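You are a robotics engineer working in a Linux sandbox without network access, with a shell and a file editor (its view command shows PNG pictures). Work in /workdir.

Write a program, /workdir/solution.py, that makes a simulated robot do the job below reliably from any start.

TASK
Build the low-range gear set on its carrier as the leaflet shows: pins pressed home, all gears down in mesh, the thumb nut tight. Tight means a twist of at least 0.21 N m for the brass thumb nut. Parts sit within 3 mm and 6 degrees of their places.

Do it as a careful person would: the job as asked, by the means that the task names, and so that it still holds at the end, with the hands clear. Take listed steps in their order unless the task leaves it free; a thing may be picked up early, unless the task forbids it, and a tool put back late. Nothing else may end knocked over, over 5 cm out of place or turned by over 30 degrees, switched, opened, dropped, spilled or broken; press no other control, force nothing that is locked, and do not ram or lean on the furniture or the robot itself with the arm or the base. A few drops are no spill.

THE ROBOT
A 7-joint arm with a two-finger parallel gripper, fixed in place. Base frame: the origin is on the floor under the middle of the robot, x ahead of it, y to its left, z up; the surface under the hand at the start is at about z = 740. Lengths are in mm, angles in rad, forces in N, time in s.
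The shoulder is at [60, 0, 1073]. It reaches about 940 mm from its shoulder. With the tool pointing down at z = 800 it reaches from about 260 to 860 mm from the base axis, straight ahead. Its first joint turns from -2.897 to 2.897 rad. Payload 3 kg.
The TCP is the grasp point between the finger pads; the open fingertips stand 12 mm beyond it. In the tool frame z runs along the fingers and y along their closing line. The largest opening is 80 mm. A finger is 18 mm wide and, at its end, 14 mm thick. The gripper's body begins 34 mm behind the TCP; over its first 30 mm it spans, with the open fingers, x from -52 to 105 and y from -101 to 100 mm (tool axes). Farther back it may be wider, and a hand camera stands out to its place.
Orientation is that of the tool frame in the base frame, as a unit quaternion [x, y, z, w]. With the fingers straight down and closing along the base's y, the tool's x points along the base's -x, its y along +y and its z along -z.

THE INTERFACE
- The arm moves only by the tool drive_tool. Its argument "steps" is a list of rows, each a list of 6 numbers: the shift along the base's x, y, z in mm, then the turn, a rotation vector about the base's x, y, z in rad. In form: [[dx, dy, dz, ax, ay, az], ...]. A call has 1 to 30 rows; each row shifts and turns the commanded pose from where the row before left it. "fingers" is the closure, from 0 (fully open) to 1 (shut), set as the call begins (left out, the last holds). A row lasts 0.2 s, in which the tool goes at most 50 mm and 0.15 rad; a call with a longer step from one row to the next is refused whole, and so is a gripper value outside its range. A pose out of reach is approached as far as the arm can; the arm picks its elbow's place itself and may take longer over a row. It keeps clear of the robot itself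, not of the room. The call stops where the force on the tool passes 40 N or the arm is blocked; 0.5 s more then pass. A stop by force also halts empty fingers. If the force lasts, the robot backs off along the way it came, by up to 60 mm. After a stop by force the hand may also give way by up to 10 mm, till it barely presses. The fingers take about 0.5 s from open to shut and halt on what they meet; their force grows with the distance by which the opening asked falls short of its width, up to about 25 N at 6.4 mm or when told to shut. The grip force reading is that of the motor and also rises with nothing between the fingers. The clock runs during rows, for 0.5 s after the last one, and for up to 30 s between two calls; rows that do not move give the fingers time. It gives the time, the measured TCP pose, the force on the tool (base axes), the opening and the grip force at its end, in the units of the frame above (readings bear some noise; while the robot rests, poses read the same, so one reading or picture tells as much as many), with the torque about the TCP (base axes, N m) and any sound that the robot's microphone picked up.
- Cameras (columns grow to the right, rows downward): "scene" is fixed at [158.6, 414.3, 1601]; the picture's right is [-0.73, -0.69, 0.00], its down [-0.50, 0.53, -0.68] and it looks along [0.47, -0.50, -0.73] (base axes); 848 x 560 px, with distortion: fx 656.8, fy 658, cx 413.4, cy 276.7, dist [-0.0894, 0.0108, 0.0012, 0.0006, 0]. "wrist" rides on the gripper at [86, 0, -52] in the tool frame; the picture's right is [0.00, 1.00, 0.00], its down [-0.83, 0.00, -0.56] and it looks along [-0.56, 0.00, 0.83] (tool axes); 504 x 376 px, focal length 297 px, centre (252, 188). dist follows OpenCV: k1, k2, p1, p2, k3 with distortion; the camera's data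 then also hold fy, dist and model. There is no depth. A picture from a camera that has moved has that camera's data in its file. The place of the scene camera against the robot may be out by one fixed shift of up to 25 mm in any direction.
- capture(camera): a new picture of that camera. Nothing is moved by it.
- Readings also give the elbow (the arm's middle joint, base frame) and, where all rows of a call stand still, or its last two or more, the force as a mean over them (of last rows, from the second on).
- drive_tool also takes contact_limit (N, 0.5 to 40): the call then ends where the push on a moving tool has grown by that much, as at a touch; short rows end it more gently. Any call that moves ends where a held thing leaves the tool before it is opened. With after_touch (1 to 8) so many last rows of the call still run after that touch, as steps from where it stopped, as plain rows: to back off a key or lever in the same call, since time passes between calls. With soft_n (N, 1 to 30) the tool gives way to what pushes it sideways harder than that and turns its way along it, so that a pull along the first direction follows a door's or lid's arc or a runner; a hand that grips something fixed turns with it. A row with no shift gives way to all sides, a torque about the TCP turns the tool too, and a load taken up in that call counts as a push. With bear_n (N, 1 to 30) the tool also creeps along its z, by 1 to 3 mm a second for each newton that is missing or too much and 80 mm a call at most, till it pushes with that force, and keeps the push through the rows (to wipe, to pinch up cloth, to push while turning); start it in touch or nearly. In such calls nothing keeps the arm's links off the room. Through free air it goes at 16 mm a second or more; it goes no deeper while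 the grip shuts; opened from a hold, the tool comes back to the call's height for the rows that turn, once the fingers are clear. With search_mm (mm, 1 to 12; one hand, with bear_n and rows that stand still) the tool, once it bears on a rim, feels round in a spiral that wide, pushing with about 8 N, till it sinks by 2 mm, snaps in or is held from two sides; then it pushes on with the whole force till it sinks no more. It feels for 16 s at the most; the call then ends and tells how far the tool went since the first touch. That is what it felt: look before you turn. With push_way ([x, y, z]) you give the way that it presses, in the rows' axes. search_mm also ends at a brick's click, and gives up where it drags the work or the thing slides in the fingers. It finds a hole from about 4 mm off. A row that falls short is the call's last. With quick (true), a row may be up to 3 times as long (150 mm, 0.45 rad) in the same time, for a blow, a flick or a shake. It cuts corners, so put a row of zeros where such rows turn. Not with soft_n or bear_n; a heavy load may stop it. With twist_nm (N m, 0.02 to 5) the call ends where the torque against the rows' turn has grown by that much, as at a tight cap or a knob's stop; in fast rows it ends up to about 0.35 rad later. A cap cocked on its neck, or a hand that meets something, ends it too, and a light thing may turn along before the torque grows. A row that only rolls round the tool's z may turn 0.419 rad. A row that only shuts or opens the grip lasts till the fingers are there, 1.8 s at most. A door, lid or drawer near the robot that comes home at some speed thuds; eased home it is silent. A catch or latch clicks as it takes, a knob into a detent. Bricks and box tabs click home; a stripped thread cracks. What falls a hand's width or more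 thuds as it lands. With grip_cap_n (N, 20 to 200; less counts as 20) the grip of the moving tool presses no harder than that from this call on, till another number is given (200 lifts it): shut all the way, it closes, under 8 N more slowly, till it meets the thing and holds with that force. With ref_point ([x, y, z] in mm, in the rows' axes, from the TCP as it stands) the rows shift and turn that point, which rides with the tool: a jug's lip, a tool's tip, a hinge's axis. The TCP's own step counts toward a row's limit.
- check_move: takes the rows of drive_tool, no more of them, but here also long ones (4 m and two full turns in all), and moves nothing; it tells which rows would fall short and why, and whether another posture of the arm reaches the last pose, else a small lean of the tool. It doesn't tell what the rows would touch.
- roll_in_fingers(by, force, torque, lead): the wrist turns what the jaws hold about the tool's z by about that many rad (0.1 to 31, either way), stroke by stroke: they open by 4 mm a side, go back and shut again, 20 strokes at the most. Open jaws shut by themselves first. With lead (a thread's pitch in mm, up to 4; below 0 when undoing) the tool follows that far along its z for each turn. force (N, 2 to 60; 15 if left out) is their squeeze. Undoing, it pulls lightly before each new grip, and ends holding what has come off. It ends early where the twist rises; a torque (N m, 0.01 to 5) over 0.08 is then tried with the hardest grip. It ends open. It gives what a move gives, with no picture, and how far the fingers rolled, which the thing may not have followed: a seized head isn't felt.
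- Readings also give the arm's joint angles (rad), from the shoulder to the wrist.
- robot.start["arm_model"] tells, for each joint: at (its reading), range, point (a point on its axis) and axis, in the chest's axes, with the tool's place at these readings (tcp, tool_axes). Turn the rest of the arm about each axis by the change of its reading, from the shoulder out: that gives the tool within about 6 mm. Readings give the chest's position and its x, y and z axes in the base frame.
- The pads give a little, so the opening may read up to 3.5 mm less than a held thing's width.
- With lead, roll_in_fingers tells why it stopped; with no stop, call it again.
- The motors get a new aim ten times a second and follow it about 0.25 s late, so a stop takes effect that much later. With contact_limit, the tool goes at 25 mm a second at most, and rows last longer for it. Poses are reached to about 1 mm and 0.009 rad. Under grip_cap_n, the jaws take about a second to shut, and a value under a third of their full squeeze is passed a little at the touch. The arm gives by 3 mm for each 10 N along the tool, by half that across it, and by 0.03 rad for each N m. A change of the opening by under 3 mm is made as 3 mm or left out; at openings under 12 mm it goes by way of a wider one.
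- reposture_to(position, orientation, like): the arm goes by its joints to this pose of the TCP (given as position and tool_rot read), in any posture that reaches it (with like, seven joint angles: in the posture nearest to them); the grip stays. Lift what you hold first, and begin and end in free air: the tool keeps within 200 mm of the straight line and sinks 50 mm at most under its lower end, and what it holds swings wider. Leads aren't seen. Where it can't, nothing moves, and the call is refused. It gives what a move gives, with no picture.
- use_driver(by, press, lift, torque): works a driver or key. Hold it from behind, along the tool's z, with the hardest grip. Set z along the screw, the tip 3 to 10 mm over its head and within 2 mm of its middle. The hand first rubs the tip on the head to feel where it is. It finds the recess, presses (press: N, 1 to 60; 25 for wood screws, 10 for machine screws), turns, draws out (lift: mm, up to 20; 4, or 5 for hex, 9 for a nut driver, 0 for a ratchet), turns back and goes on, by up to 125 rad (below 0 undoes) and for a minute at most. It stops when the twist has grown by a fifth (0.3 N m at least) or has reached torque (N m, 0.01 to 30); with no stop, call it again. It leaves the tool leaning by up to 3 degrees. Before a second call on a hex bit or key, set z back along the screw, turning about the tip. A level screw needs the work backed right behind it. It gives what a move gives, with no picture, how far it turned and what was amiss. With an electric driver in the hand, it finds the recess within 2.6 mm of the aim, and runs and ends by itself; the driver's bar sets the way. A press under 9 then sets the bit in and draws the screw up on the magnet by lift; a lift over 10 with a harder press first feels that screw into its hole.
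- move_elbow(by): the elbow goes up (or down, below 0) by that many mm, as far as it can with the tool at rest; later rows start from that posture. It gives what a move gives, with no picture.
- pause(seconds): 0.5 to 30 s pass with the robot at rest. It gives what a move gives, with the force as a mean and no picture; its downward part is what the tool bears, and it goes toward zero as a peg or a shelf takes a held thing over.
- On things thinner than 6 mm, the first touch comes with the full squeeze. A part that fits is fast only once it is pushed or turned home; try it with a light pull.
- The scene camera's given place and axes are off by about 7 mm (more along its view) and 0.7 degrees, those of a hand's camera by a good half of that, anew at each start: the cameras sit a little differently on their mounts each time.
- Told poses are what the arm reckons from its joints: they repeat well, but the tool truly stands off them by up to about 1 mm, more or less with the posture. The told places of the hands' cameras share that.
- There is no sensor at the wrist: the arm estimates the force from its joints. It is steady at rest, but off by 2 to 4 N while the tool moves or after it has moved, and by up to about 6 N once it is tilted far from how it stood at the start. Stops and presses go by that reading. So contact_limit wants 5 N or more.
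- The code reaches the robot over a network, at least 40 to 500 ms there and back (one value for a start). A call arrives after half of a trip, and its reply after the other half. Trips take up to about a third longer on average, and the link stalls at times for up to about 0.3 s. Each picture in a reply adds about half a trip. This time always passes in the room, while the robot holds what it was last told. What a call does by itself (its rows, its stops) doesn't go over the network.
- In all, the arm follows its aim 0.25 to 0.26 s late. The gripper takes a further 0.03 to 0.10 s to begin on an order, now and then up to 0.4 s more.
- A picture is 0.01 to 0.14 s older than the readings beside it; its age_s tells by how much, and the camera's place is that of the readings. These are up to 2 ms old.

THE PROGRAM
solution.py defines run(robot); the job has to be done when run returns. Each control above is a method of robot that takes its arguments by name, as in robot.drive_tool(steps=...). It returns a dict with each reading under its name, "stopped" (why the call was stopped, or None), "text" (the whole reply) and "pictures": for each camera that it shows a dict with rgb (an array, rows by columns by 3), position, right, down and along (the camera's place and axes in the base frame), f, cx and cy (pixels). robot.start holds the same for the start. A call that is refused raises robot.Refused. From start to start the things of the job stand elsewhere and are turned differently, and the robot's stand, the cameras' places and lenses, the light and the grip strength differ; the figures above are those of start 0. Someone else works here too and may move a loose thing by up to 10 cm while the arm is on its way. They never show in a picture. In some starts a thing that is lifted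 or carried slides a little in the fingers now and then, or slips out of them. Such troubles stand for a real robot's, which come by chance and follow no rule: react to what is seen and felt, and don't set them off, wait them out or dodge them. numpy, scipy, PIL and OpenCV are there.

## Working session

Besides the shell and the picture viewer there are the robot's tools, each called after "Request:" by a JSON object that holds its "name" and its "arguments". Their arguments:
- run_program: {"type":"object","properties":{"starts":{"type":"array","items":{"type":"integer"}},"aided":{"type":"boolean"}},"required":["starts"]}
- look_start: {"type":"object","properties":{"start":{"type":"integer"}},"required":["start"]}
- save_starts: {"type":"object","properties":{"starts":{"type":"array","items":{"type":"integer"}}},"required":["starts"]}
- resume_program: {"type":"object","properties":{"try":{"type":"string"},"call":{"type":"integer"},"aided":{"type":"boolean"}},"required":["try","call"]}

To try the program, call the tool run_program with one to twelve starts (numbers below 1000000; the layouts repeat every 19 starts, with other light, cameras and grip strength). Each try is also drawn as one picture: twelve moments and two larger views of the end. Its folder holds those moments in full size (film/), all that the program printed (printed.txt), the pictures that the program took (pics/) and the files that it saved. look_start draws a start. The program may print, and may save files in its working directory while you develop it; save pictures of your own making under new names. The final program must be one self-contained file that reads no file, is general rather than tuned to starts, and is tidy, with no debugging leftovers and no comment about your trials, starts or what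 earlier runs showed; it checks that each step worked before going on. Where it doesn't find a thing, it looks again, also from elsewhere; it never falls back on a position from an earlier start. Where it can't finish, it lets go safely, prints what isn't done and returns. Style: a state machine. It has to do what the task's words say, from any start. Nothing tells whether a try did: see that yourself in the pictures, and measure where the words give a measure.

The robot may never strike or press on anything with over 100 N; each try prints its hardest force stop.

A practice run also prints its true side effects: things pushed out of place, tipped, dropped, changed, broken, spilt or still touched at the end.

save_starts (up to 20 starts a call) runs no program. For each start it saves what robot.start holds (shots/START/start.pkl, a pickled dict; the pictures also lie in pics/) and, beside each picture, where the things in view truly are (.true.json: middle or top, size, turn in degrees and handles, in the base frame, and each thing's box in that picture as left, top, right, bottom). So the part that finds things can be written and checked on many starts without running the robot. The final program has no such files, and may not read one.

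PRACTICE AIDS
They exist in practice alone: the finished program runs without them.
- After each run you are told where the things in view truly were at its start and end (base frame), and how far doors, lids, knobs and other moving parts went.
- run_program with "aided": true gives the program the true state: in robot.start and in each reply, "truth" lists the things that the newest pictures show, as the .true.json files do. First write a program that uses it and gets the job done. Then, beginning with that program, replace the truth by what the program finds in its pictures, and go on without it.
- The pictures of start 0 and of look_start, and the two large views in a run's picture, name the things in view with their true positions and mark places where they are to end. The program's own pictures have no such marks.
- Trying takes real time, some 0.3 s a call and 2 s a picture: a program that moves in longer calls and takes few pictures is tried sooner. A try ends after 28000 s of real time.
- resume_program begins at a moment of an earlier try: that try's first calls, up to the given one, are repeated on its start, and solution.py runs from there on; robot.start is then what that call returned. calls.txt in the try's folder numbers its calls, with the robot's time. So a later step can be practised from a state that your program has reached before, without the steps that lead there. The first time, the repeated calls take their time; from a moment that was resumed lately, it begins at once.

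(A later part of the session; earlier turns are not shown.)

```bash
cd /workdir && ls && wc -l src/*.py && cat src/10_core.py src/20_see.py
```

```text
base.py
cal.pkl
d0.npy
dev.py
ed.py
exp.py
exp2.py
exp3.py
geo.py
inhand.pkl
inhand2.pkl
last.sh
lg.py
m1.py
m2.py
m3.py
mk.sh
mont.py
pics
rep.py
runs
shots
solution.py
spy.py
src
src_v1
src_v2
start0
t1.py
t10.py
t11.py
t12.py
t13.py
t14.py
t15.py
t16.py
t17.py
t18.py
t19.py
t2.py
t20.py
t21.py
t22.py
t3.py
t4.py
t5.py
t6.py
t7.py
t8.py
t9.py
v
  385 src/10_core.py
  367 src/20_see.py
  186 src/25_bench.py
  116 src/30_arm.py
  393 src/40_job.py
 1447 total
"""Builds the low-range planetary gear set on its carrier, in the leaflet's order.

Lengths are in mm, angles in rad, forces in N; places are in the robot's base frame.
"""
import re
from collections import Counter, namedtuple
from contextlib import suppress
from dataclasses import dataclass, field, replace
from functools import cached_property
from itertools import product

import cv2
import numpy as np
from scipy.ndimage import gaussian_filter1d, map_coordinates
from scipy.optimize import least_squares
from scipy.spatial.transform import Rotation

PI = np.pi
UP = np.array([0.0, 0.0, 1.0])

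# The robot.
SHOULDER = np.array([60.0, 0.0, 1073.0])
MAX_OPENING = 80.0
FINGERTIP, PALM = 12.0, 34.0        # beyond and behind the TCP
YAW_RANGE = (-1.8, 3.4)             # of the tool, from the direction in which the arm points
LEANS = (0.0, -0.25, 0.25, -0.45, 0.42, -0.55, -0.65, -0.75, -0.85)   # of the tool in a grasp, best first
EASY_STRETCH, FULL_STRETCH = 700.0, 718.0   # from the shoulder to the wrist

# The carrier on its base plate.
TABLE_Z = 740.0
PLATE_Z, PLATE_HALF, BOLT_CIRCLE = TABLE_Z + 9.0, 86.0, 102.0
DISC_Z, DISC_R = TABLE_Z + 40.0, 52.1
RIM_Z, RIM_INNER, RIM_OUTER = TABLE_Z + 49.5, 58.8, 68.0
PIN_CIRCLE, HOLE_R = 40.0, 6.0
PIN_TOP, SHAFT_TOP = DISC_Z + 43.0, DISC_Z + 72.0

# The pin rack and the leaflet on its stand (half depth and half width).
RACK_Z, RACK_HALF = TABLE_Z + 20.0, (90.0, 22.0)
RACK_FLOOR, RACK_SLOTS = TABLE_Z + 4.0, (-66.0, -22.0, 22.0, 66.0)
LEAFLET_Z, LEAFLET_HALF = TABLE_Z + 265.0, (96.0, 210.0)

# Heights of the TCP.
SURVEY_Z = TABLE_Z + 290.0
CARRY_Z = SHAFT_TOP + 65.0
ROUND_Z = SHAFT_TOP + 45.0               # to look at the carrier from all round
CLEAR_Z = SHAFT_TOP + 25.0               # with the fingertips over the shaft
OVER_SHAFT_Z = SHAFT_TOP - PALM + 1.5    # with the palm just over the shaft

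# Where the hand stops to look the table over: distance from the shoulder, and angle from the carrier.
SURVEY_STOPS = ((330, -0.75), (330, 0.0), (330, 0.75), (580, 0.66), (580, 0.22), (580, -0.22), (580, -0.66))


@dataclass(frozen=True)
class Kind:
    name: str
    count: int
    finish: str     # its colour class in pictures
    likeness: float  # the least score at which a picture is taken to show it
    body: tuple     # stacked cylinders, as (radius, from, to) over its foot
    face: tuple     # inner and outer radius of its top face
    width: float    # the jaws' opening on it
    grip: float     # height of the TCP over its foot
    entry: float    # height of its foot where it first meets the carrier
    seat: float     # height of its foot when home

    @property
    def radius(self):
        return self.body[0][0]

    @property
    def bore(self):
        return 8.1 if self.face[0] > 8 else 5.2

    @property
    def height(self):
        return self.body[-1][2]

    def shell(self, grown=0.0):
        """Points `grown` outside its surface, about its middle, with its axis up."""
        tubes = [(0, radius + grown, low - grown, high + grown) for radius, low, high in self.body]
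        if self is RING:
            tubes.append((0, RING_BORE - grown, -grown, self.height + grown))
        if self is CROSS:
            tubes += [(eye, EYE_FACE[1] + grown, -grown, EYE_HEIGHT + grown) for eye in pin_places(0, 0)]
        return np.vstack([centre + radius * spokes(12 if radius < 30 else 36) + (z - self.height / 2) * UP
                          for centre, radius, low, high in tubes
                          for z in np.linspace(low, high, 2 + int((high - low) / 12))])


PIN = Kind("pin", 4, "steel", 0.6, ((5, 0, 53),), (0, 4.8), 9.3, 42, DISC_Z, DISC_Z - 10)
BUSH = Kind("bush", 4, "bronze", 0.55, ((11, 0, 10), (8, 10, 32)), (5.4, 7.8), 15.4, 26, PIN_TOP, DISC_Z)
BEARING = Kind("thrust bearing", 1, "steel", 0.78, ((19, 0, 10),), (9.2, 19.1), 37.3, 13.5, SHAFT_TOP, DISC_Z)
SUN = Kind("sun gear", 1, "black", 0.55, ((26, 0, 20),), (9.3, 21.6), 51.5, 18, SHAFT_TOP, DISC_Z + 10)
PLANET = Kind("planet gear", 4, "steel", 0.63, ((18, 0, 20),), (9.0, 13.5), 35.2, 17, PIN_TOP, DISC_Z + 10)
RING = Kind("ring gear", 1, "black", 0.6, ((65, 0, 20),), (59.0, 64.8), 11.0, 16, PIN_TOP, DISC_Z + 10)
CROSS = Kind("carrier cross", 1, "steel", 0.4, ((16, 0, 24),), (10.0, 15.8), 31.6, 22, SHAFT_TOP, DISC_Z + 32)
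NUT = Kind("thumb nut", 1, "brass", 0.5, ((16, 0, 17),), (5.3, 15.8), 31.5, 14, SHAFT_TOP, DISC_Z + 56)
BUILD_ORDER = (PIN, BUSH, BEARING, SUN, PLANET, RING, CROSS, NUT)

RING_BORE, RING_WALL = 55.0, 59.5   # radii of the ring's teeth, and of the jaws' pinch on it
NUT_PITCH = 1.5
NUT_PROOF, NUT_FIRM = 0.25, 0.45    # twists in N m: the least that it has to bear, the most that it is given
EYE_HEIGHT, EYE_FACE = 8.0, (6.8, 11.5)   # the cross's four eyes

# Pushes on a pin, taken in turn: the depth by which the arm gives (about 2 N a mm), and the slant to the base.
PRESSES = ((7.5, 0.0), (8.0, 0.2), (10.0, 0.3), (12.0, 0.2))


# ---------------------------------------------------------------- geometry

def heading(angle):
    """Level unit vector(s) at the given angle(s) from the base's x."""
    angle = np.asarray(angle, float)
    return np.stack([np.cos(angle), np.sin(angle), np.zeros_like(angle)], -1)


def at(place, z):
    return np.array([place[0], place[1], z], float)


def wrap(angle, period=2 * PI):
    return (angle + period / 2) % period - period / 2


def azimuth(place):
    return float(np.arctan2(place[1] - SHOULDER[1], place[0] - SHOULDER[0]))


def apart(a, b):
    """Level distance between two places."""
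    return float(np.hypot(a[0] - b[0], a[1] - b[1]))


def ramp(value, zero, one):
    return np.clip((value - zero) / (one - zero), 0, 1)


def spokes(count):
    return heading(np.arange(count) * 2 * PI / count)


class Pose(namedtuple("Pose", "p yaw lean", defaults=(0.0,))):
    """Tool pose: the camera looks towards `yaw`, and `lean` swings the fingertips that way."""

    @property
    def axes(self):
        return Rotation.from_euler("yz", [PI - self.lean, self.yaw]).as_matrix()

    def raised(self, by):
        return self._replace(p=self.p + by * UP)

    def level(self, z):
        return self._replace(p=at(self.p, z))


def between(start, end, shift, turn):
    """Poses from after `start` to `end`, at most `shift` and `turn` from one to the next."""
    count = int(np.ceil(max(np.linalg.norm(end.p - start.p) / shift,
                            np.hypot(end.yaw - start.yaw, end.lean - start.lean) / turn, 1)))
    return [Pose(*(a + (b - a) * k / count for a, b in zip(start, end))) for k in range(1, count + 1)]


def finger_corners(opening, side):
    """Corners of one finger in the tool frame."""
    return np.array([[x, side * (opening / 2 + y), z] for x in (-10, 10)
                     for y, z in ((0, FINGERTIP), (14, FINGERTIP), (0, -36), (28, -36))])


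# ---------------------------------------------------------------- pictures

BRIGHT = np.array([1, 1, 1]) / 3
BLUE = np.array([-1.0, 0.0, 1.0])

# Points on an edge, its direction there, its outward side, and the colour that grows outward.
Edge = namedtuple("Edge", "points along outward colour")


def circle(centre, radius, colour, count=60):
    out = spokes(count)
    return Edge(centre + radius * out, np.cross(UP, out), out, colour)


class View:
    """One picture with its camera; `mount` corrects the told place and axes, `cast` the colours."""

    def __init__(self, picture, mount=None, cast=1.0):
        self.rgb = (np.asarray(picture["rgb"]) / cast).astype(np.float32)
        self.told_place = np.array(picture["position"], float)
        self.told_axes = np.stack([picture[k] for k in ("right", "down", "along")], 1)
        self.focal = np.array([picture["f"], picture.get("fy", picture["f"])])
        self.middle = np.array([picture["cx"], picture["cy"]]) - 0.5
        self.dist = np.array(picture.get("dist", np.zeros(5)), float)
        self.free = np.ones(self.rgb.shape[:2], np.float32)
        self.unchanged = np.zeros_like(self.free)
        self.remount(np.zeros(6) if mount is None else mount)

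    def remount(self, mount):
        self.place = self.told_place + self.told_axes @ mount[:3]
        self.axes = self.told_axes @ Rotation.from_rotvec(mount[3:] / 1000).as_matrix()

    def hide_fingers(self, tcp, axes, opening):
        for side in (-1, 1):
            self.free *= 1 - self.cover(tcp + finger_corners(opening, side) @ axes.T)

    def project(self, points):
        local = (points - self.place) @ self.axes
        flat = np.clip(local[..., :2] / np.maximum(local[..., 2:], 1.0), -1.3, 1.3)
        if self.dist.any():
            k1, k2, p1, p2, k3 = self.dist
            x, y = flat[..., 0], flat[..., 1]
            r2 = x * x + y * y
            gain = 1 + r2 * (k1 + r2 * (k2 + r2 * k3))
            flat = np.stack([x * gain + 2 * p1 * x * y + p2 * (r2 + 2 * x * x),
                             y * gain + 2 * p2 * x * y + p1 * (r2 + 2 * y * y)], -1)
        return flat * self.focal + self.middle

    def lift(self, pixel, z):
        """The point at height z that is seen at a pixel."""
        ray = self.axes @ np.append((pixel - self.middle) / self.focal, 1.0)
        return self.place + ray * (z - self.place[2]) / ray[2]

    @cached_property
    def classes(self):
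        """How much each pixel looks like the table mat and like each finish, from 0 to 1."""
        r, g, b = cv2.split(cv2.GaussianBlur(self.rgb, (0, 0), 0.6))
        total = r + g + b + 6
        blue, red = (b - r) / total, (r - g) / total
        light = total / np.median(total[blue > 0.12] if (blue > 0.12).any() else total)
        grey = ramp(blue, 0.13, 0.06) * ramp(blue, -0.15, -0.09)
        warmth = red / np.maximum(-blue, 0.05)
        mat = ramp(blue, 0.09, 0.14) * ramp((b - g) / total, 0.03, 0.06) * ramp(light, 0.25, 0.4)
        unshaded = b * cv2.GaussianBlur(mat, (0, 0), 12) / (cv2.GaussianBlur(b * mat, (0, 0), 12) + 0.01)
        plate = ramp(red, 0.07, 0.14) * ramp(warmth, 0.68, 0.8)
        return {"mat": mat,
                "ground": np.maximum(mat * ramp(unshaded, 0.62, 0.82), plate) * self.free,
                "steel": grey * ramp(light, 0.65, 0.95),
                "black": grey * ramp(light, 0.22, 0.38) * (1 - 0.6 * ramp(light, 0.9, 1.25)),
                "brass": ramp(blue, -0.04, -0.13) * ramp(warmth, 0.48, 0.34) * ramp(light, 0.45, 0.7),
                "bronze": ramp(red, 0.0, 0.07) * ramp(warmth, 0.25, 0.4) * ramp(warmth, 0.95, 0.8),
                "wood": ramp(blue, 0.05, -0.02) * ramp(blue, -0.13, -0.09) * ramp(light, 0.9, 1.25)}

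    def compare(self, expected, within=1.0):
        """Marks the pixels that look as expected; shade counts for less than a new colour or pattern."""
        near = np.ones((3, 3), np.uint8)
        new, old = (np.log(cv2.GaussianBlur(rgb, (0, 0), 0.9) + 25) for rgb in (self.rgb, expected))

        def beyond(now, before):
            return np.maximum(now - cv2.dilate(before, near), 0) - np.maximum(cv2.erode(before, near) - now, 0)

        light = beyond(new.mean(2), old.mean(2))
        colour = beyond(*(image[..., 0] - image[..., 2] for image in (new, old)))
        pattern = beyond(*(image.mean(2) - cv2.GaussianBlur(image.mean(2), (0, 0), 2.5) for image in (new, old)))
        change = np.max([light / 0.1, -light / 0.45, np.abs(colour) / 0.15, np.abs(pattern) / 0.05], 0)
        changed = cv2.morphologyEx(cv2.medianBlur(ramp(change, 0.7, 1.3), 3), cv2.MORPH_CLOSE,
                                   cv2.getStructuringElement(cv2.MORPH_ELLIPSE, (13, 13)))
        self.unchanged = (1 - changed) * within * self.free

    def compare_with(self, earlier):
        """Compares the carrier with an earlier view of it from nearly the same place."""
        size = self.free.shape[::-1]
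        corners = np.float32([[0, 0], [1, 0], [1, 1], [0, 1]]) * np.float32(size)
        there = earlier.project(np.array([self.lift(corner, RIM_Z) for corner in corners]))
        warp = cv2.getPerspectiveTransform(there.astype(np.float32), corners)
        rgb, free = (cv2.warpPerspective(image, warp, size) for image in (earlier.rgb, earlier.free))
        self.compare(rgb * np.median((self.rgb + 5) / (rgb + 5), (0, 1)), free)

    def cover(self, points):
        """The pixels within the outline of some points."""
        return cv2.fillConvexPoly(np.zeros_like(self.free), cv2.convexHull(self.project(points).round().astype(np.int32)), 1)

    def sample(self, image, points):
        """Values of a picture-sized array at a 2-D array of points; 0 outside the picture."""
        return cv2.remap(image, self.project(points).astype(np.float32), None, cv2.INTER_LINEAR)

    def trace(self, edge, reach):
        """Seeks an edge within `reach` px of its place: pixels, normals and which were found."""
        pixels = self.project(edge.points)
        normals = (self.project(edge.points + 0.1 * edge.along) - pixels)[:, ::-1] * [1, -1]
        normals /= np.linalg.norm(normals, axis=1, keepdims=True) + 1e-9
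        outward = self.project(edge.points + 0.1 * edge.outward) - pixels
        normals *= np.sign((outward * normals).sum(1))[:, None]
        steps = np.arange(-reach - 2, reach + 2.01, 0.25)
        grid = (pixels[:, None] + steps[:, None] * normals[:, None]).transpose(2, 0, 1)[::-1]
        profile = map_coordinates(self.rgb @ edge.colour.astype(np.float32), grid, order=1, mode="nearest")
        slope = 4 * gaussian_filter1d(profile, 2.5, axis=1, order=1)[:, 8:-8]
        peak = slope.argmax(1)
        inner = np.clip(peak, 1, slope.shape[1] - 2)
        before, top, after = (slope[np.arange(len(peak)), inner + k] for k in (-1, 0, 1))
        found = (peak == inner) & (top > 4)
        shift = steps[inner + 8] + 0.125 * (before - after) / np.minimum(before - 2 * top + after, -1e-6)
        pixels = pixels + np.where(found, shift, 0)[:, None] * normals
        return pixels, normals, found & (map_coordinates(self.free, pixels.T[::-1], order=0) > 0)


def fit_edges(model, start, reaches, spread=None):
    """Fits the parameters of `model`, which yields (view, edge) pairs, to the pictures.

    Returns them with the share of the edges' points that lie on an edge in the pictures.
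    """
    start = values = np.array(start, float)
    spread = np.full(len(start), 30.0) if spread is None else np.array(spread, float)
    for reach in reaches:
        traces = [view.trace(edge, reach) for view, edge in model(values)]

        def misses(trial):
            gaps = [((view.project(edge.points) - pixels) * normals).sum(1)[found]
< truncated lines 365-523 >
...80), left, -back, BLUE)]
        edges += [Edge(front + side * across + np.linspace(0, 0.3, 30)[:, None] * slope, slope / 300, side * left, BLUE)
                  for side in (-1, 1)]
        return list(product(views, edges))

    values, _ = fit_edges(model, np.r_[middle[:2], turn], (12, 6, 3, 2), spread=[8, 8, 0.05])
    return Block(at(values, TABLE_Z), LEAFLET_Z, LEAFLET_HALF, values[2], wedge=True)


def find_rack(views, table, is_open):
    grid = level_grid(at(table.centre, RACK_Z), max(table.half) + 50, 3.0)
    wood = np.where(is_open(grid), mosaic(views, "wood", grid)[0], 0.3).astype(np.float32)
    middle, turn, contrast = match_rectangle(wood, grid, RACK_HALF, np.arange(0, PI, 0.05))
    return fit_rack(views, Block(middle, RACK_Z, RACK_HALF, turn))[0] if contrast > 0.45 else None


def fit_rack(views, rack):
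    """Fits the rack's outline: the foot of sides that face the camera, the top of the others."""
    def model(values):
        for view in views:
            for k in range(4):
                out, along = heading(values[2] + k * PI / 2 + np.array([0, PI / 2]))
                middle = at(values, RACK_Z) + RACK_HALF[k % 2] * out
                if (view.place - rack.centre) @ heading(rack.turn + k * PI / 2) > RACK_HALF[k % 2]:
                    middle[2] = TABLE_Z
                points = middle + np.linspace(-0.9, 0.9, 30)[:, None] * RACK_HALF[1 - k % 2] * along
                yield view, Edge(points, along, out, BLUE)

    values, share = fit_edges(model, np.r_[rack.centre[:2], rack.turn], (10, 6, 3, 2), spread=[5, 5, 0.05])
    return Block(at(values, RACK_Z), RACK_Z, RACK_HALF, values[2]), share


# ---------------------------------------------------------------- finding parts

@dataclass(eq=False)
class Part:
    kind: Kind
    foot: np.ndarray    # the middle of its lower face
    turn: float = 0.0
    score: float = 1.0
    slot: float = None  # a pin's place along the rack
    stray: bool = False  # whether it is anywhere but upright on the mat or in the rack
    axis: np.ndarray = field(default_factory=UP.copy)

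    @property
    def middle(self):
        return self.foot + self.kind.height / 2 * self.axis

    @property
    def points(self):
        tip = Rotation.align_vectors([self.axis], [UP])[0]
        return self.middle + (tip * Rotation.from_euler("z", self.turn)).apply(self.kind.shell())

    def tilt(self, yaw):
        """How far its top leans towards the camera of a hand with that yaw, from -1 up."""
        return (np.arctan2(-self.axis @ heading(yaw), self.axis[2]) + 1) % (2 * PI) - 1

    def either_way_up(self):
        if self.kind in (BUSH, CROSS):
            return [self]
        ways = [self, replace(self, foot=2 * self.middle - self.foot, axis=-self.axis)]
        return [part for part in ways if part.axis[2] > -0.3]

    def blocks(self):
        kind = self.kind
        if self.axis[2] < 1:
            turn, points = np.arctan2(self.axis[1], self.axis[0]), self.points
            half = np.abs((points - self.middle) @ heading([turn, turn + PI / 2]).T).max(0)
            return [Block(self.middle, points[:, 2].max(), tuple(half), turn)]
        blocks = [Block(self.foot, self.foot[2] + top, radius=radius, hole=RING_BORE if kind is RING else -np.inf)
                  for radius, _, top in kind.body]
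        if kind is CROSS:
            blocks += [Block(self.foot, self.foot[2] + EYE_HEIGHT, (PIN_CIRCLE, 0), self.turn + k * PI / 4, EYE_FACE[1])
                       for k in (-1, 1)]
        return blocks

    def pinches(self):
        """The ways to take it between the jaws: across its axis or, if it lies, from end to end."""
        kind = self.kind
        heights = (kind.grip, 48, 34, 26) if kind is PIN and self.stray else (kind.grip,)
        for yaw in yaws_at(self.foot, np.arctan2(self.axis[1], self.axis[0]), PI / 32):
            askew = abs(self.axis @ heading(yaw + PI / 2))
            if askew < 0.32:
                yield from (Pinch(part, height, yaw, askew) for part in self.either_way_up() for height in heights)
            elif askew > 0.98 and kind in (PIN, BUSH):
                yield from (Pinch(self, kind.height / 2, yaw, askew, shift) for shift in (0, -6, 6))


class Pinch(namedtuple("Pinch", "part height yaw askew shift", defaults=(0.0,))):
    """A place for the jaws on a part: so high over its foot, with its axis so much along their closing line."""

    @property
    def endwise(self):
        return self.askew > 0.5

    @property
    def width(self):
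        kind = self.part.kind
        return kind.height if self.endwise else 2 * kind.radius if self.part.axis[2] < -0.7 else kind.width

    def pose(self, lean):
        """Where the TCP goes, high enough for the fingertips to clear what the part rests on."""
        part, kind = self.part, self.part.kind
        overhang = max(-FINGERTIP * np.sin(lean) - 9 * np.cos(lean), 0)
        point = (part.foot + self.height * part.axis + (self.shift + 1.5 * overhang) * heading(self.yaw)
                 + (kind is RING) * RING_WALL * heading(self.yaw + PI / 2))
        floor = part.foot[2] + (kind is CROSS) * EYE_HEIGHT if part.axis[2] > 0.9 else part.points[:, 2].min()
        tips = FINGERTIP * np.cos(lean) + 9 * abs(np.sin(lean))
        return Pose(at(point, max(point[2], floor + tips + (0.5 if part.stray else 1.5))), self.yaw, lean)

    def parking(self, lean):
        """For a grasp at a lean: the lean at which to set the part down, and whether it then stands."""
        if self.endwise:
            return 0.0, False
        upright = lean - self.part.tilt(self.yaw)
        least = 0.88 - np.arccos((8 - self.height) / 69)    # any further, and the gripper's plug meets the table
        slack = 0.0 if self.part.kind is PIN else 0.5       # from this much tilt, the part rocks upright
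        quarters = max(np.ceil((least - slack - upright) / (PI / 2)), 0)
        return float(np.clip(upright + quarters * PI / 2, least, max(LEANS))), quarters == 0 and upright <= max(LEANS) + slack


def slot_foot(rack, slot):
    return at(rack.centre + slot * heading(rack.turn), RACK_FLOOR)


def is_racked(views, pin):
    """Whether a pin stands in its slot, which would show as a dark hole if it didn't."""
    points = at(pin.foot, RACK_Z) + np.array([2.5, 15])[:, None, None] * spokes(12)
    lights = [view.sample(view.rgb, points).mean(2) for view in views if view.sample(view.free, points).all()]
    return bool(lights) and np.median([hole.mean() / np.median(wood) for hole, wood in lights]) > 0.46


def discount_rack(view, rack):
    """Marks the bare wood of the rack's top as holding nothing."""
    top = view.cover(rack.corners(-1)[16:]) * view.free
    if top.sum() > 500:
        view.compare(np.ones_like(view.rgb) * np.median(view.rgb[top > 0], 0), top)


def peaks(score, least, gap):
    """Indices of the separate peaks of a score map."""
    tops = (score >= cv2.dilate(score, np.ones((gap, gap), np.uint8))) & (score > least)
    return [tuple(index) for index in np.argwhere(tops)]


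def face_scores(view, finish, face, grid):
    """How well a level ring-shaped face fits at each point of a grid."""
    step = grid[0, 1, 1] - grid[0, 0, 1]
    inner, outer = face
    radius = np.linalg.norm(level_grid(np.zeros(3), outer + 8, step), axis=-1)
    on = (radius > inner + 0.5) & (radius < outer - 0.5)
    rim = on & (radius > outer - 4)
    around = (radius > outer + 1.5) & (radius < outer + 7)
    bore = radius < 0.72 * inner
    kernel = sum(weight * zone / max(zone.sum(), 1) for weight, zone in ((0.5, on), (0.5, rim), (-0.8, around), (-0.6, bore)))
    seen = view.sample(view.free, grid)
    image = view.sample(view.classes[finish], grid) * seen + 0.5 * (1 - seen)
    return cv2.filter2D(image, -1, kernel.astype(np.float32))


def find_by_face(view, kind, centre, half):
    """Upright parts of a kind within `half` of a centre, by their top faces."""
    grid = level_grid(at(centre, TABLE_Z + kind.height), half + 75, 1.25)
    score = face_scores(view, kind.finish, kind.face, grid)
    parts = [Part(kind, at(grid[index], TABLE_Z), 0.0, score[index]) for index in peaks(score, 0.3, 15)]
    if kind is CROSS:
        turns = np.arange(0, PI / 2, 0.015)
        for part in parts:
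            near = level_grid(part.foot + EYE_HEIGHT * UP, 70, 1.0)
            eyes = np.array([pin_places(part.foot, turn) for turn in turns]) - near[0, 0]
            fits = map_coordinates(face_scores(view, "steel", EYE_FACE, near), eyes.T[:2], order=1).mean(0)
            part.turn, part.score = turns[fits.argmax()], 0.25 * part.score + 0.75 * fits.max()
    return parts


def outline(view, kind, foot, axis):
    """The convex pixel outlines of a part's cylinders."""
    across = np.linalg.svd(axis[None])[2][1:]
    ring = spokes(24)[:, :2] @ across
    return [cv2.convexHull(view.project(np.vstack([foot + low * axis + radius * ring,
                                                   foot + high * axis + radius * ring])).astype(np.float32))[:, 0]
            for radius, low, high in kind.body]


def match_outline(view, image, kind, foot, axis, slack):
    """Shifts a part by up to `slack` till its outline best covers a class: its foot and the contrast."""
    hulls = outline(view, kind, foot, axis)
    scale = view.focal[0] / np.linalg.norm(foot - view.place)
    band, play = int(max(2, 3 * scale)), int(slack * scale) + 1
    corner = np.floor(np.vstack(hulls).min(0)).astype(int) - band - 1
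    size = np.ceil(np.vstack(hulls).max(0)).astype(int) + band + 2 - corner
    inside = np.zeros(size[::-1], np.uint8)
    for hull in hulls:
        cv2.fillConvexPoly(inside, np.round((hull - corner) * 16).astype(np.int32), 1, shift=4)
    around = cv2.dilate(inside, cv2.getStructuringElement(cv2.MORPH_ELLIPSE, (2 * band + 1,) * 2)) - inside
    kernel = (inside / inside.sum() - around / around.sum()).astype(np.float32)
    window = cv2.warpAffine(image, np.c_[np.eye(2), play - corner], tuple((size + 2 * play).tolist()))
    _, contrast, _, where = cv2.minMaxLoc(cv2.matchTemplate(window, kernel, cv2.TM_CCORR))
    middle = foot + kind.height / 2 * axis
    return foot + view.lift(view.project(middle) + np.array(where) - play, middle[2]) - middle, contrast


def find_by_outline(view, kind, centre, half):
    image = view.classes[kind.finish] * view.free
    grid = level_grid(at(centre, TABLE_Z + kind.height / 2), half + 20, 2.0)
    parts = []
    for index in peaks(cv2.GaussianBlur(view.sample(image, grid), (0, 0), 3), 0.35, 9):
        foot, contrast = match_outline(view, image, kind, at(grid[index], TABLE_Z), UP, 14)
        parts.append(Part(kind, foot, 0.0, contrast))
    return parts


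def find_parts(view, kind, centre, half):
    finder = find_by_outline if kind is BUSH else find_by_face
    return finder(view, kind, centre, half)


def face_edges(view, kind, foot, turn):
    """The edges of an upright part that fix its place best."""
    top = foot + kind.height * UP
    if kind is RING:
        edge = circle(top, kind.face[1], BLUE, 90)
        edge.points[edge.outward @ (view.place - foot) > kind.radius, 2] = foot[2]
        return [edge]
    if kind is PIN:
        return [circle(top - 0.5 * UP, kind.face[1], -BRIGHT, 40)]
    if kind is BEARING:
        return [circle(top, kind.face[0], BRIGHT, 40), circle(top, kind.face[1], -BRIGHT, 60)]
    edges = [circle(top - 1.3 * UP, kind.bore, BRIGHT, 40)]
    if kind is CROSS:
        edges += [circle(eye, EYE_FACE[1], -BRIGHT, 30) for eye in pin_places(foot + EYE_HEIGHT * UP, turn)]
    return edges


def refine(view, part):
    """Fits a part's place to its edges in a close view."""
    def model(values):
        return [(view, edge) for edge in face_edges(view, part.kind, at(values, part.foot[2]), values[2])]

    values, share = fit_edges(model, np.r_[part.foot[:2], part.turn], (5, 3, 2), spread=[3, 3, 0.05])
    if share > 0.4 and apart(values, part.foot) < 4:
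        part.foot, part.turn = at(values, part.foot[2]), values[2]


TILTS = np.r_[np.linspace(0, PI, 24), [0] * 6, [PI / 2] * 8]     # from which the search for a fallen part starts


def fit_pose(views, kind, place, reach, obstacles):
    """The pose near a place in which a part, resting on something, best fills the hull that the views leave."""
    grounds = [cv2.GaussianBlur(np.maximum(view.classes["ground"], view.unchanged), (0, 0), 1) for view in views]
    finishes = [view.classes[kind.finish] * view.free * (1 - ground) for view, ground in zip(views, grounds)]
    grid = level_grid(at(place, 0), reach + 110, 1.0)
    floor = np.max([np.where(block.beside(grid) < 0, min(block.top, SURVEY_Z), TABLE_Z) for block in obstacles], 0)
    inset = 2.5 if kind in (SUN, PLANET) else 1.5
    inner, outer = kind.shell(-inset), kind.shell(3.0)
    solid = np.vstack([inner] + [inner * [share, share, 1] for share in (0.7, 0.85) if kind.radius * share > kind.bore + 3
                                 and kind not in (RING, CROSS)])

    def hull(points):
        return 1 - np.max([view.sample(ground, points) for view, ground in zip(views, grounds)], 0)

    def rest(middles, axes):
        points = solid @ axes
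        cells = np.clip(points[..., :2] + middles[:, None, :2] - grid[0, 0, :2] + 0.5, 0, len(grid) - 1).astype(int)
        return (floor[cells[..., 0], cells[..., 1]] + inset - points[..., 2]).max(1)

    random, count = np.random.default_rng(0), 8000
    middles = at(place, 0) + random.uniform(-reach, reach, (count, 3))
    turns = Rotation.from_euler("zyz", random.uniform(-PI, PI, (count, 3)) * [1, 0, 1]
                                + np.outer(random.choice(TILTS, count), [0, 1, 0]))
    for spread in np.geomspace(6, 0.2, 30):
        axes = turns.as_matrix().transpose(0, 2, 1)
        lowest = rest(middles, axes)
        middles[:, 2] = np.clip(middles[:, 2], lowest, lowest + 6)
        points, around = inner @ axes + middles[:, None], outer @ axes + middles[:, None]
        finish = np.mean([view.sample(image, points) for view, image in zip(views, finishes)], (0, 2))
        scores = 0.75 * hull(points).mean(1) + 0.25 * finish - 0.6 * hull(around).mean(1) - 0.01 * (middles[:, 2] - lowest)
        order = np.argsort(-scores)
        middle, (ahead, _, axis), score = middles[order[0]], axes[order[0]], scores[order[0]]
        best = np.repeat(order[:70], 10)
        steps = random.normal(size=(2, len(best), 3)) * spread * (np.arange(len(best)) % 10 / 9)[:, None]
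        middles, turns = middles[best] + steps[0], Rotation.from_rotvec(steps[1] / np.abs(inner).max()) * turns[best]
    axis = axis if axis[2] > 0 or kind in (BUSH, CROSS) else -axis
    axis = UP if np.linalg.norm(axis - UP) * np.abs(inner).max() < 3.5 else axis
    part = Part(kind, middle - kind.height / 2 * axis, np.arctan2(ahead[1], ahead[0]), score, None, True, axis)
    gap = min(part.points[:, 2].min() - np.array([TABLE_Z, PLATE_Z, RACK_Z, DISC_Z]), key=abs)
    part.foot[2] -= gap if abs(gap) < 3.5 else 0.0
    return part
```

```bash
cd /workdir && cat src/25_bench.py src/30_arm.py
```

```text
# ---------------------------------------------------------------- planning

def box_points(low, high, step=12.0):
    """Points on the faces of a box."""
    ticks = [np.linspace(a, b, int((b - a) / step) + 2) for a, b in zip(low, high)]
    points = np.stack(np.meshgrid(*ticks), -1).reshape(-1, 3)
    return points[((points == low) | (points == high)).any(1)]


# The palm, the gripper's body, its plug, the camera and the wrist, in the tool frame.
HAND = np.vstack([box_points((-18, -101, -50), (18, 101, -PALM)),
                  box_points((-33, -101, -100), (33, 101, -52), 18),
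                  box_points((-53, -15, -100), (-28, 15, -44)),
                  box_points((33, -28, -90), (108, 28, -42)),
                  box_points((-55, -55, -260), (55, 55, -110), 35)])


def finger_points(opening):
    edges = [np.linspace(corners[k], corners[k + 2], 9) for side in (-1, 1)
             for corners in [finger_corners(opening, side)] for k in (0, 1, 4, 5)]
    return np.vstack(edges + [edge * [0, 1, 1] for edge in edges])


def stretch(pose):
    """Distance from the shoulder to the wrist with the tool at a pose."""
    z = pose.axes[:, 2]
    span = pose.p - 207.0 * z - SHOULDER
    return float(np.hypot(span @ z, np.linalg.norm(np.cross(span, z)) - 88.0))


def yaws_at(place, yaw, period):
    """The yaws that equal a given one up to a period and that the wrist can take at a place."""
    low, high = azimuth(place) + np.array(YAW_RANGE)
    return np.arange(low + (yaw - low) % period, high, period)


NO_LOAD = np.zeros((0, 3))

Grasp = namedtuple("Grasp", "pinch pose opening room")


class Hold(namedtuple("Hold", "offset turn points width")):
    """A held part's foot, turn and surface in the tool frame, and the jaws' opening on it."""

    def pose(self, foot, yaw):
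        return Pose(foot - Pose(foot, yaw).axes @ self.offset, yaw)


class Bench:
    """What stands where on the table, and where the hand has room."""

    def __init__(self, centre, turn):
        self.centre, self.turn = centre, turn
        self.plate = Block(centre, PLATE_Z, (PLATE_HALF, PLATE_HALF), turn)
        self.table = self.leaflet = self.rack = None
        self.parts, self.fitted = [], []

    def is_open(self, points):
        """Whether places are on the table and off the base plate and the leaflet's stand."""
        blocks = [block for block in (self.plate, self.leaflet) if block]
        return np.all([self.table.beside(points) < 0] + [block.beside(points) > 0 for block in blocks], 0)

    def shows(self, view, point):
        ray = np.linspace(point, view.place, 40)
        hidden = self.leaflet is not None and self.leaflet.distance(ray).min() < 0
        return self.is_open(point) and np.linalg.norm(point - view.place) < 560 and not hidden

    def missing(self, wanted):
        return Counter(wanted) - Counter(part.kind for part in self.parts)

    def update(self, views, wanted):
        """Finds the furniture and the standing parts anew."""
        if self.table is None:
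            towards = azimuth(self.centre)
            self.table, self.leaflet = find_table(views, self.centre, towards + wrap(self.turn - towards, PI / 2))
        self.rack = find_rack(views, self.table, self.is_open) or self.rack
        racked = [Part(PIN, slot_foot(self.rack, slot), slot=slot) for slot in RACK_SLOTS if self.rack]
        self.parts = [part for part in self.parts if part.stray] + [pin for pin in racked if is_racked(views, pin)]
        found = [(part, view) for kind in self.missing(wanted) if kind is not PIN for view in views
                 for part in find_parts(view, kind, view.lift(view.middle, TABLE_Z), 330)
                 if part.score > kind.likeness and self.shows(view, part.foot)]
        found.sort(key=lambda f: (f[0].kind is not CROSS, apart(f[0].foot, f[1].place) / 1500 - f[0].score))
        for part, _ in found:
            if all(apart(part.foot, other.middle) > 16 + 10 * other.stray for other in self.parts):
                self.parts.append(part)

    def free_seats(self, kind):
        places = pin_places(self.centre, self.turn)[::-1] if kind.count > 1 else [self.centre]
        return [at(place, kind.seat) for place in places
                if not any(part.kind is kind and apart(part.foot, place) < 1 for part in self.fitted)]

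    def obstacles(self, but=None):
        wall = self.table.centre + (self.table.half[0] + 100) * heading(self.table.turn)
        blocks = [self.plate, self.leaflet, self.rack, Block(wall, np.inf, (100, 2000), self.table.turn),
                  Block(self.centre, RIM_Z, radius=RIM_OUTER, hole=RIM_INNER),
                  Block(self.centre, DISC_Z, radius=RIM_OUTER), Block(self.centre, SHAFT_TOP, radius=8)]
        blocks += [Block(self.centre + BOLT_CIRCLE * way, PLATE_Z + 7, radius=9)
                   for way in heading(self.turn + PI / 4 + np.arange(4) * PI / 2)]
        return [block for block in blocks if block] + [
            block for part in self.parts + self.fitted if part is not but for block in part.blocks()]

    def suspects(self, views):
        """Places where the views show something on the mat or the plate that isn't accounted for."""
        grid = level_grid(at(self.table.centre, TABLE_Z + 7), max(self.table.half), 3.0)
        strange = np.zeros(grid.shape[:2], np.float32)
        for view in views:
            thing = view.free - view.classes["ground"]
            for block in self.obstacles():
                if block is not self.plate and block.top < np.inf and block.beside(view.place) < 600:
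                    thing *= 1 - view.cover(block.corners(5))
            near = np.linalg.norm(grid - view.place, axis=-1) < 520
            strange = np.maximum(strange, cv2.GaussianBlur(view.sample(thing, grid), (0, 0), 1.3) * near)
        strange = ((strange > 0.5) & (self.table.beside(grid) < -15)).astype(np.uint8)
        count, labels = cv2.connectedComponents(strange)
        return [grid[labels == k].mean(0) for k in range(1, count) if np.count_nonzero(labels == k) > 12]

    def room(self, pose, opening, obstacles, load=NO_LOAD):
        """The least gap between the hand, with its load, and the obstacles; the body's gap counts half."""
        body, fingers = (pose.p + points @ pose.axes.T for points in (HAND, np.vstack([finger_points(opening), load])))
        near = [block for block in obstacles if block.beside(pose.p) < 300]
        return min([body[:, 2].min() - TABLE_Z] + [block.distance(body).min() / 2 for block in near]
                   + [block.distance(fingers).min() for block in near])

    def plan_views(self, place):
        """Up to four poses from which the camera sees a place from different sides."""
        obstacles = self.obstacles()
        for height in (140.0, 200.0, 290.0):
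            poses = [Pose(at(place - (0.67 * height - 51) * heading(yaw), TABLE_Z + height), yaw)
                     for yaw in yaws_at(place, azimuth(place), PI / 4)]
            poses = [pose for pose in poses if stretch(pose) < FULL_STRETCH and self.room(pose, MAX_OPENING, obstacles) > 8]
            if len(poses) >= 3:
                break
        return [poses[k] for k in np.linspace(0, len(poses) - 1, min(len(poses), 4)).round().astype(int)]

    def plan_grasp(self, part):
        """The grasp with the most room, or None; it leans only to right a part or to get at it."""
        obstacles, pinches = self.obstacles(but=part), list(part.pinches())
        best, best_worth = None, -np.inf
        for lean in LEANS:
            if best_worth > 6:
                break
            for pinch in pinches:
                pose = pinch.pose(lean)
                drawbacks = (0.5 * abs(pinch.yaw - azimuth(part.foot)) + 20 * pinch.askew * (not pinch.endwise)
                             + 0.2 * abs(pinch.shift) + (pinch.height != part.kind.grip) + 3 * pinch.endwise
                             + 12 * (not pinch.parking(lean)[1]) + (4 + 2 * abs(lean) if lean else 0)
                             + max(stretch(pose) - EASY_STRETCH, 0) / 3)
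                if stretch(pose) > FULL_STRETCH or 11.8 - drawbacks <= best_worth:
                    continue
                for play in (18.0, 9.0):
                    room = self.room(pose, pinch.width + play, obstacles)
                    worth = min(room, 10) + 4 * min(room - 3, 0) + 0.1 * play - drawbacks
                    if worth > best_worth and room > -2:
                        best, best_worth = Grasp(pinch, pose, pinch.width + play, room), worth
        return best

    def plan_parking(self, grasp, hold):
        """The pose that sets a held part down, upright if it can, at the nearest roomy spot, and that spot."""
        obstacles, part = self.obstacles(), grasp.pinch.part
        lean, _ = grasp.pinch.parking(grasp.pose.lean)
        spots = at(SHOULDER, TABLE_Z) + np.vstack([distance * heading(azimuth(part.foot) + np.arange(-1.5, 1.5, 0.05))
                                                   for distance in range(510 if lean < -0.7 else 420, 640, 30)])
        gaps = np.min([block.beside(spots) - (60 if block.top > RIM_Z else 0) for block in obstacles]
                      + [-self.table.beside(spots) - 60], 0) - np.abs(part.kind.shell()).max()
        plans = []
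        for spot in spots[np.argsort(0.03 * np.linalg.norm(spots - part.foot, axis=1) - np.minimum(gaps, 45))][:120]:
            for yaw in sorted(azimuth(spot) + np.array([-PI, PI]) / 2, key=lambda yaw: abs(yaw - grasp.pose.yaw)):
                load = hold.points @ Pose(spot, yaw, lean).axes.T
                pose = Pose(spot - at(load.mean(0), load[:, 2].min()), yaw, lean)
                plans.append((self.room(pose, grasp.opening, obstacles, hold.points), pose, spot))
                if plans[-1][0] > 6:
                    return pose, spot
        return max(plans, key=lambda plan: plan[0])[1:]

    def route(self, start, goal, opening, load=NO_LOAD):
        """Poses from start to goal: up, across at the lowest height that clears everything, and down."""
        obstacles = self.obstacles()
        lowest = TABLE_Z + 45 + load[:, 2].max() if len(load) else CARRY_Z
        for z in np.arange(lowest, SURVEY_Z + 15, 15):
            corners = [start.level(max(z, start.p[2])), goal.level(max(z, goal.p[2]))]
            wanted = np.clip(min(self.room(pose, opening, obstacles, load) for pose in corners) - 1, 6, 12)
            if all(self.room(pose, opening, obstacles, load) > wanted for pose in between(*corners, 15, 0.15)):
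                break
        return corners + [goal]


# ---------------------------------------------------------------- the arm

class Arm:
    """Moves the tool to poses, and keeps its commanded pose and the latest readings."""

    ROW_TIME, ROW_TURN, ROWS = 0.2, 0.14, 30
    STILL = [0.0] * 6

    def __init__(self, robot):
        self.robot = robot
        self.reading = robot.start
        self.mount, self.cast = np.zeros(6), 1.0
        self.aim = self.measured()
        self.heard = []

    @property
    def tcp(self):
        return np.array(self.reading["position"], float)

    @property
    def axes(self):
        return Rotation.from_quat(self.reading["tool_rot"]).as_matrix()

    @property
    def opening(self):
        return self.reading["grip_width"]

    def measured(self):
        """The measured pose, its yaw unwound by the last joint's angle."""
        axes = self.axes
        yaw = np.arctan2(-axes[0, 1], axes[1, 1])
        unwound = azimuth(self.tcp) - self.reading["joint angles"][6]
        return Pose(self.tcp, unwound + wrap(yaw - unwound), np.arctan2(-axes[2, 0], -axes[2, 2]))

    def note(self, reading):
        self.reading = reading
        self.heard += re.findall("snap|pop", str(reading.get("heard")))

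    def look(self):
        view = View(self.robot.capture(camera="wrist")["pictures"]["wrist"], self.mount, self.cast)
        view.hide_fingers(self.tcp, self.axes, self.opening)
        return view

    def drive(self, rows, **options):
        """Runs rows; tells whether they ran to their end."""
        for first in range(0, len(rows), self.ROWS):
            self.note(self.robot.drive_tool(steps=rows[first:first + self.ROWS], **options))
            if self.reading["stopped"]:
                return False
        return True

    def rows(self, goals, speed):
        """Rows through poses, in the robot's steps of 0.1 mm so that no rounding adds up."""
        poses = [self.aim]
        for goal in goals:
            poses += between(poses[-1], goal, speed * self.ROW_TIME, self.ROW_TURN)
        return [np.r_[b.p.round(1) - a.p.round(1), Rotation.from_matrix(b.axes @ a.axes.T).as_rotvec()].tolist()
                for a, b in zip(poses, poses[1:])]

    def move(self, *goals, speed=200.0, opening=None):
        """Goes through poses in free air; tells whether nothing stopped it."""
        options = {} if opening is None else {"fingers": 1 - opening / MAX_OPENING}
        done = self.drive(self.rows(goals, speed) + [self.STILL], **options)
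        goal, here = goals[-1], self.measured()
        near = np.linalg.norm(here.p - goal.p) < 1.2 and np.abs(self.axes - goal.axes).max() < 0.015
        self.aim = goal if done and near else here
        return done

    def push(self, goal, limit, speed):
        """Goes straight to a pose, or till the push has grown by `limit`; tells whether it touched."""
        way = goal.p - self.aim.p
        touched = not self.drive(self.rows([goal], speed), contact_limit=limit)
        short = touched * (goal.p - self.tcp) @ way / max(way @ way, 0.01)
        self.aim = goal._replace(p=goal.p - short * way)
        return touched

    def lower(self, z, limit, speed=20.0):
        return self.push(self.aim.level(z), limit, speed)

    @property
    def crooked(self):
        """Whether the elbow has wandered off the plane of shoulder and hand."""
        return abs(self.reading["joint angles"][2]) > 0.65

    def straighten(self):
        joints, towards = self.reading["joint angles"], azimuth(self.tcp)
        like = [towards, 0.3, 0.0, joints[3], 0.0, joints[5], towards - self.aim.yaw]
        with suppress(self.robot.Refused):
            self.note(self.robot.reposture_to(position=self.reading["position"],
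                                              orientation=self.reading["tool_rot"], like=like))
            self.aim = self.measured()

    def set_opening(self, opening):
        self.drive([self.STILL] * 2, fingers=1 - opening / MAX_OPENING)

    def feel_in(self, force):
        """Feels round for the hole under the held part and pushes it in."""
        self.drive([self.STILL] * 3, bear_n=force, search_mm=4)
        self.aim = self.measured()

    def screw(self):
        """Runs the nut between the open jaws down its thread; tells whether it began to bind."""
        self.note(self.robot.roll_in_fingers(by=20, lead=NUT_PITCH, torque=0.3))
        self.aim = self.measured()
        return bool(self.reading["stopped"])

    def twist(self, pose, opening, torque):
        """Grips at a pose and turns clockwise; tells whether it met that torque."""
        self.move(pose)
        self.set_opening(0)
        met = not self.drive([[0, 0, 0, 0, 0, -0.05]] * 24, twist_nm=torque)
        self.aim = self.measured()
        self.set_opening(opening)
        return met
```

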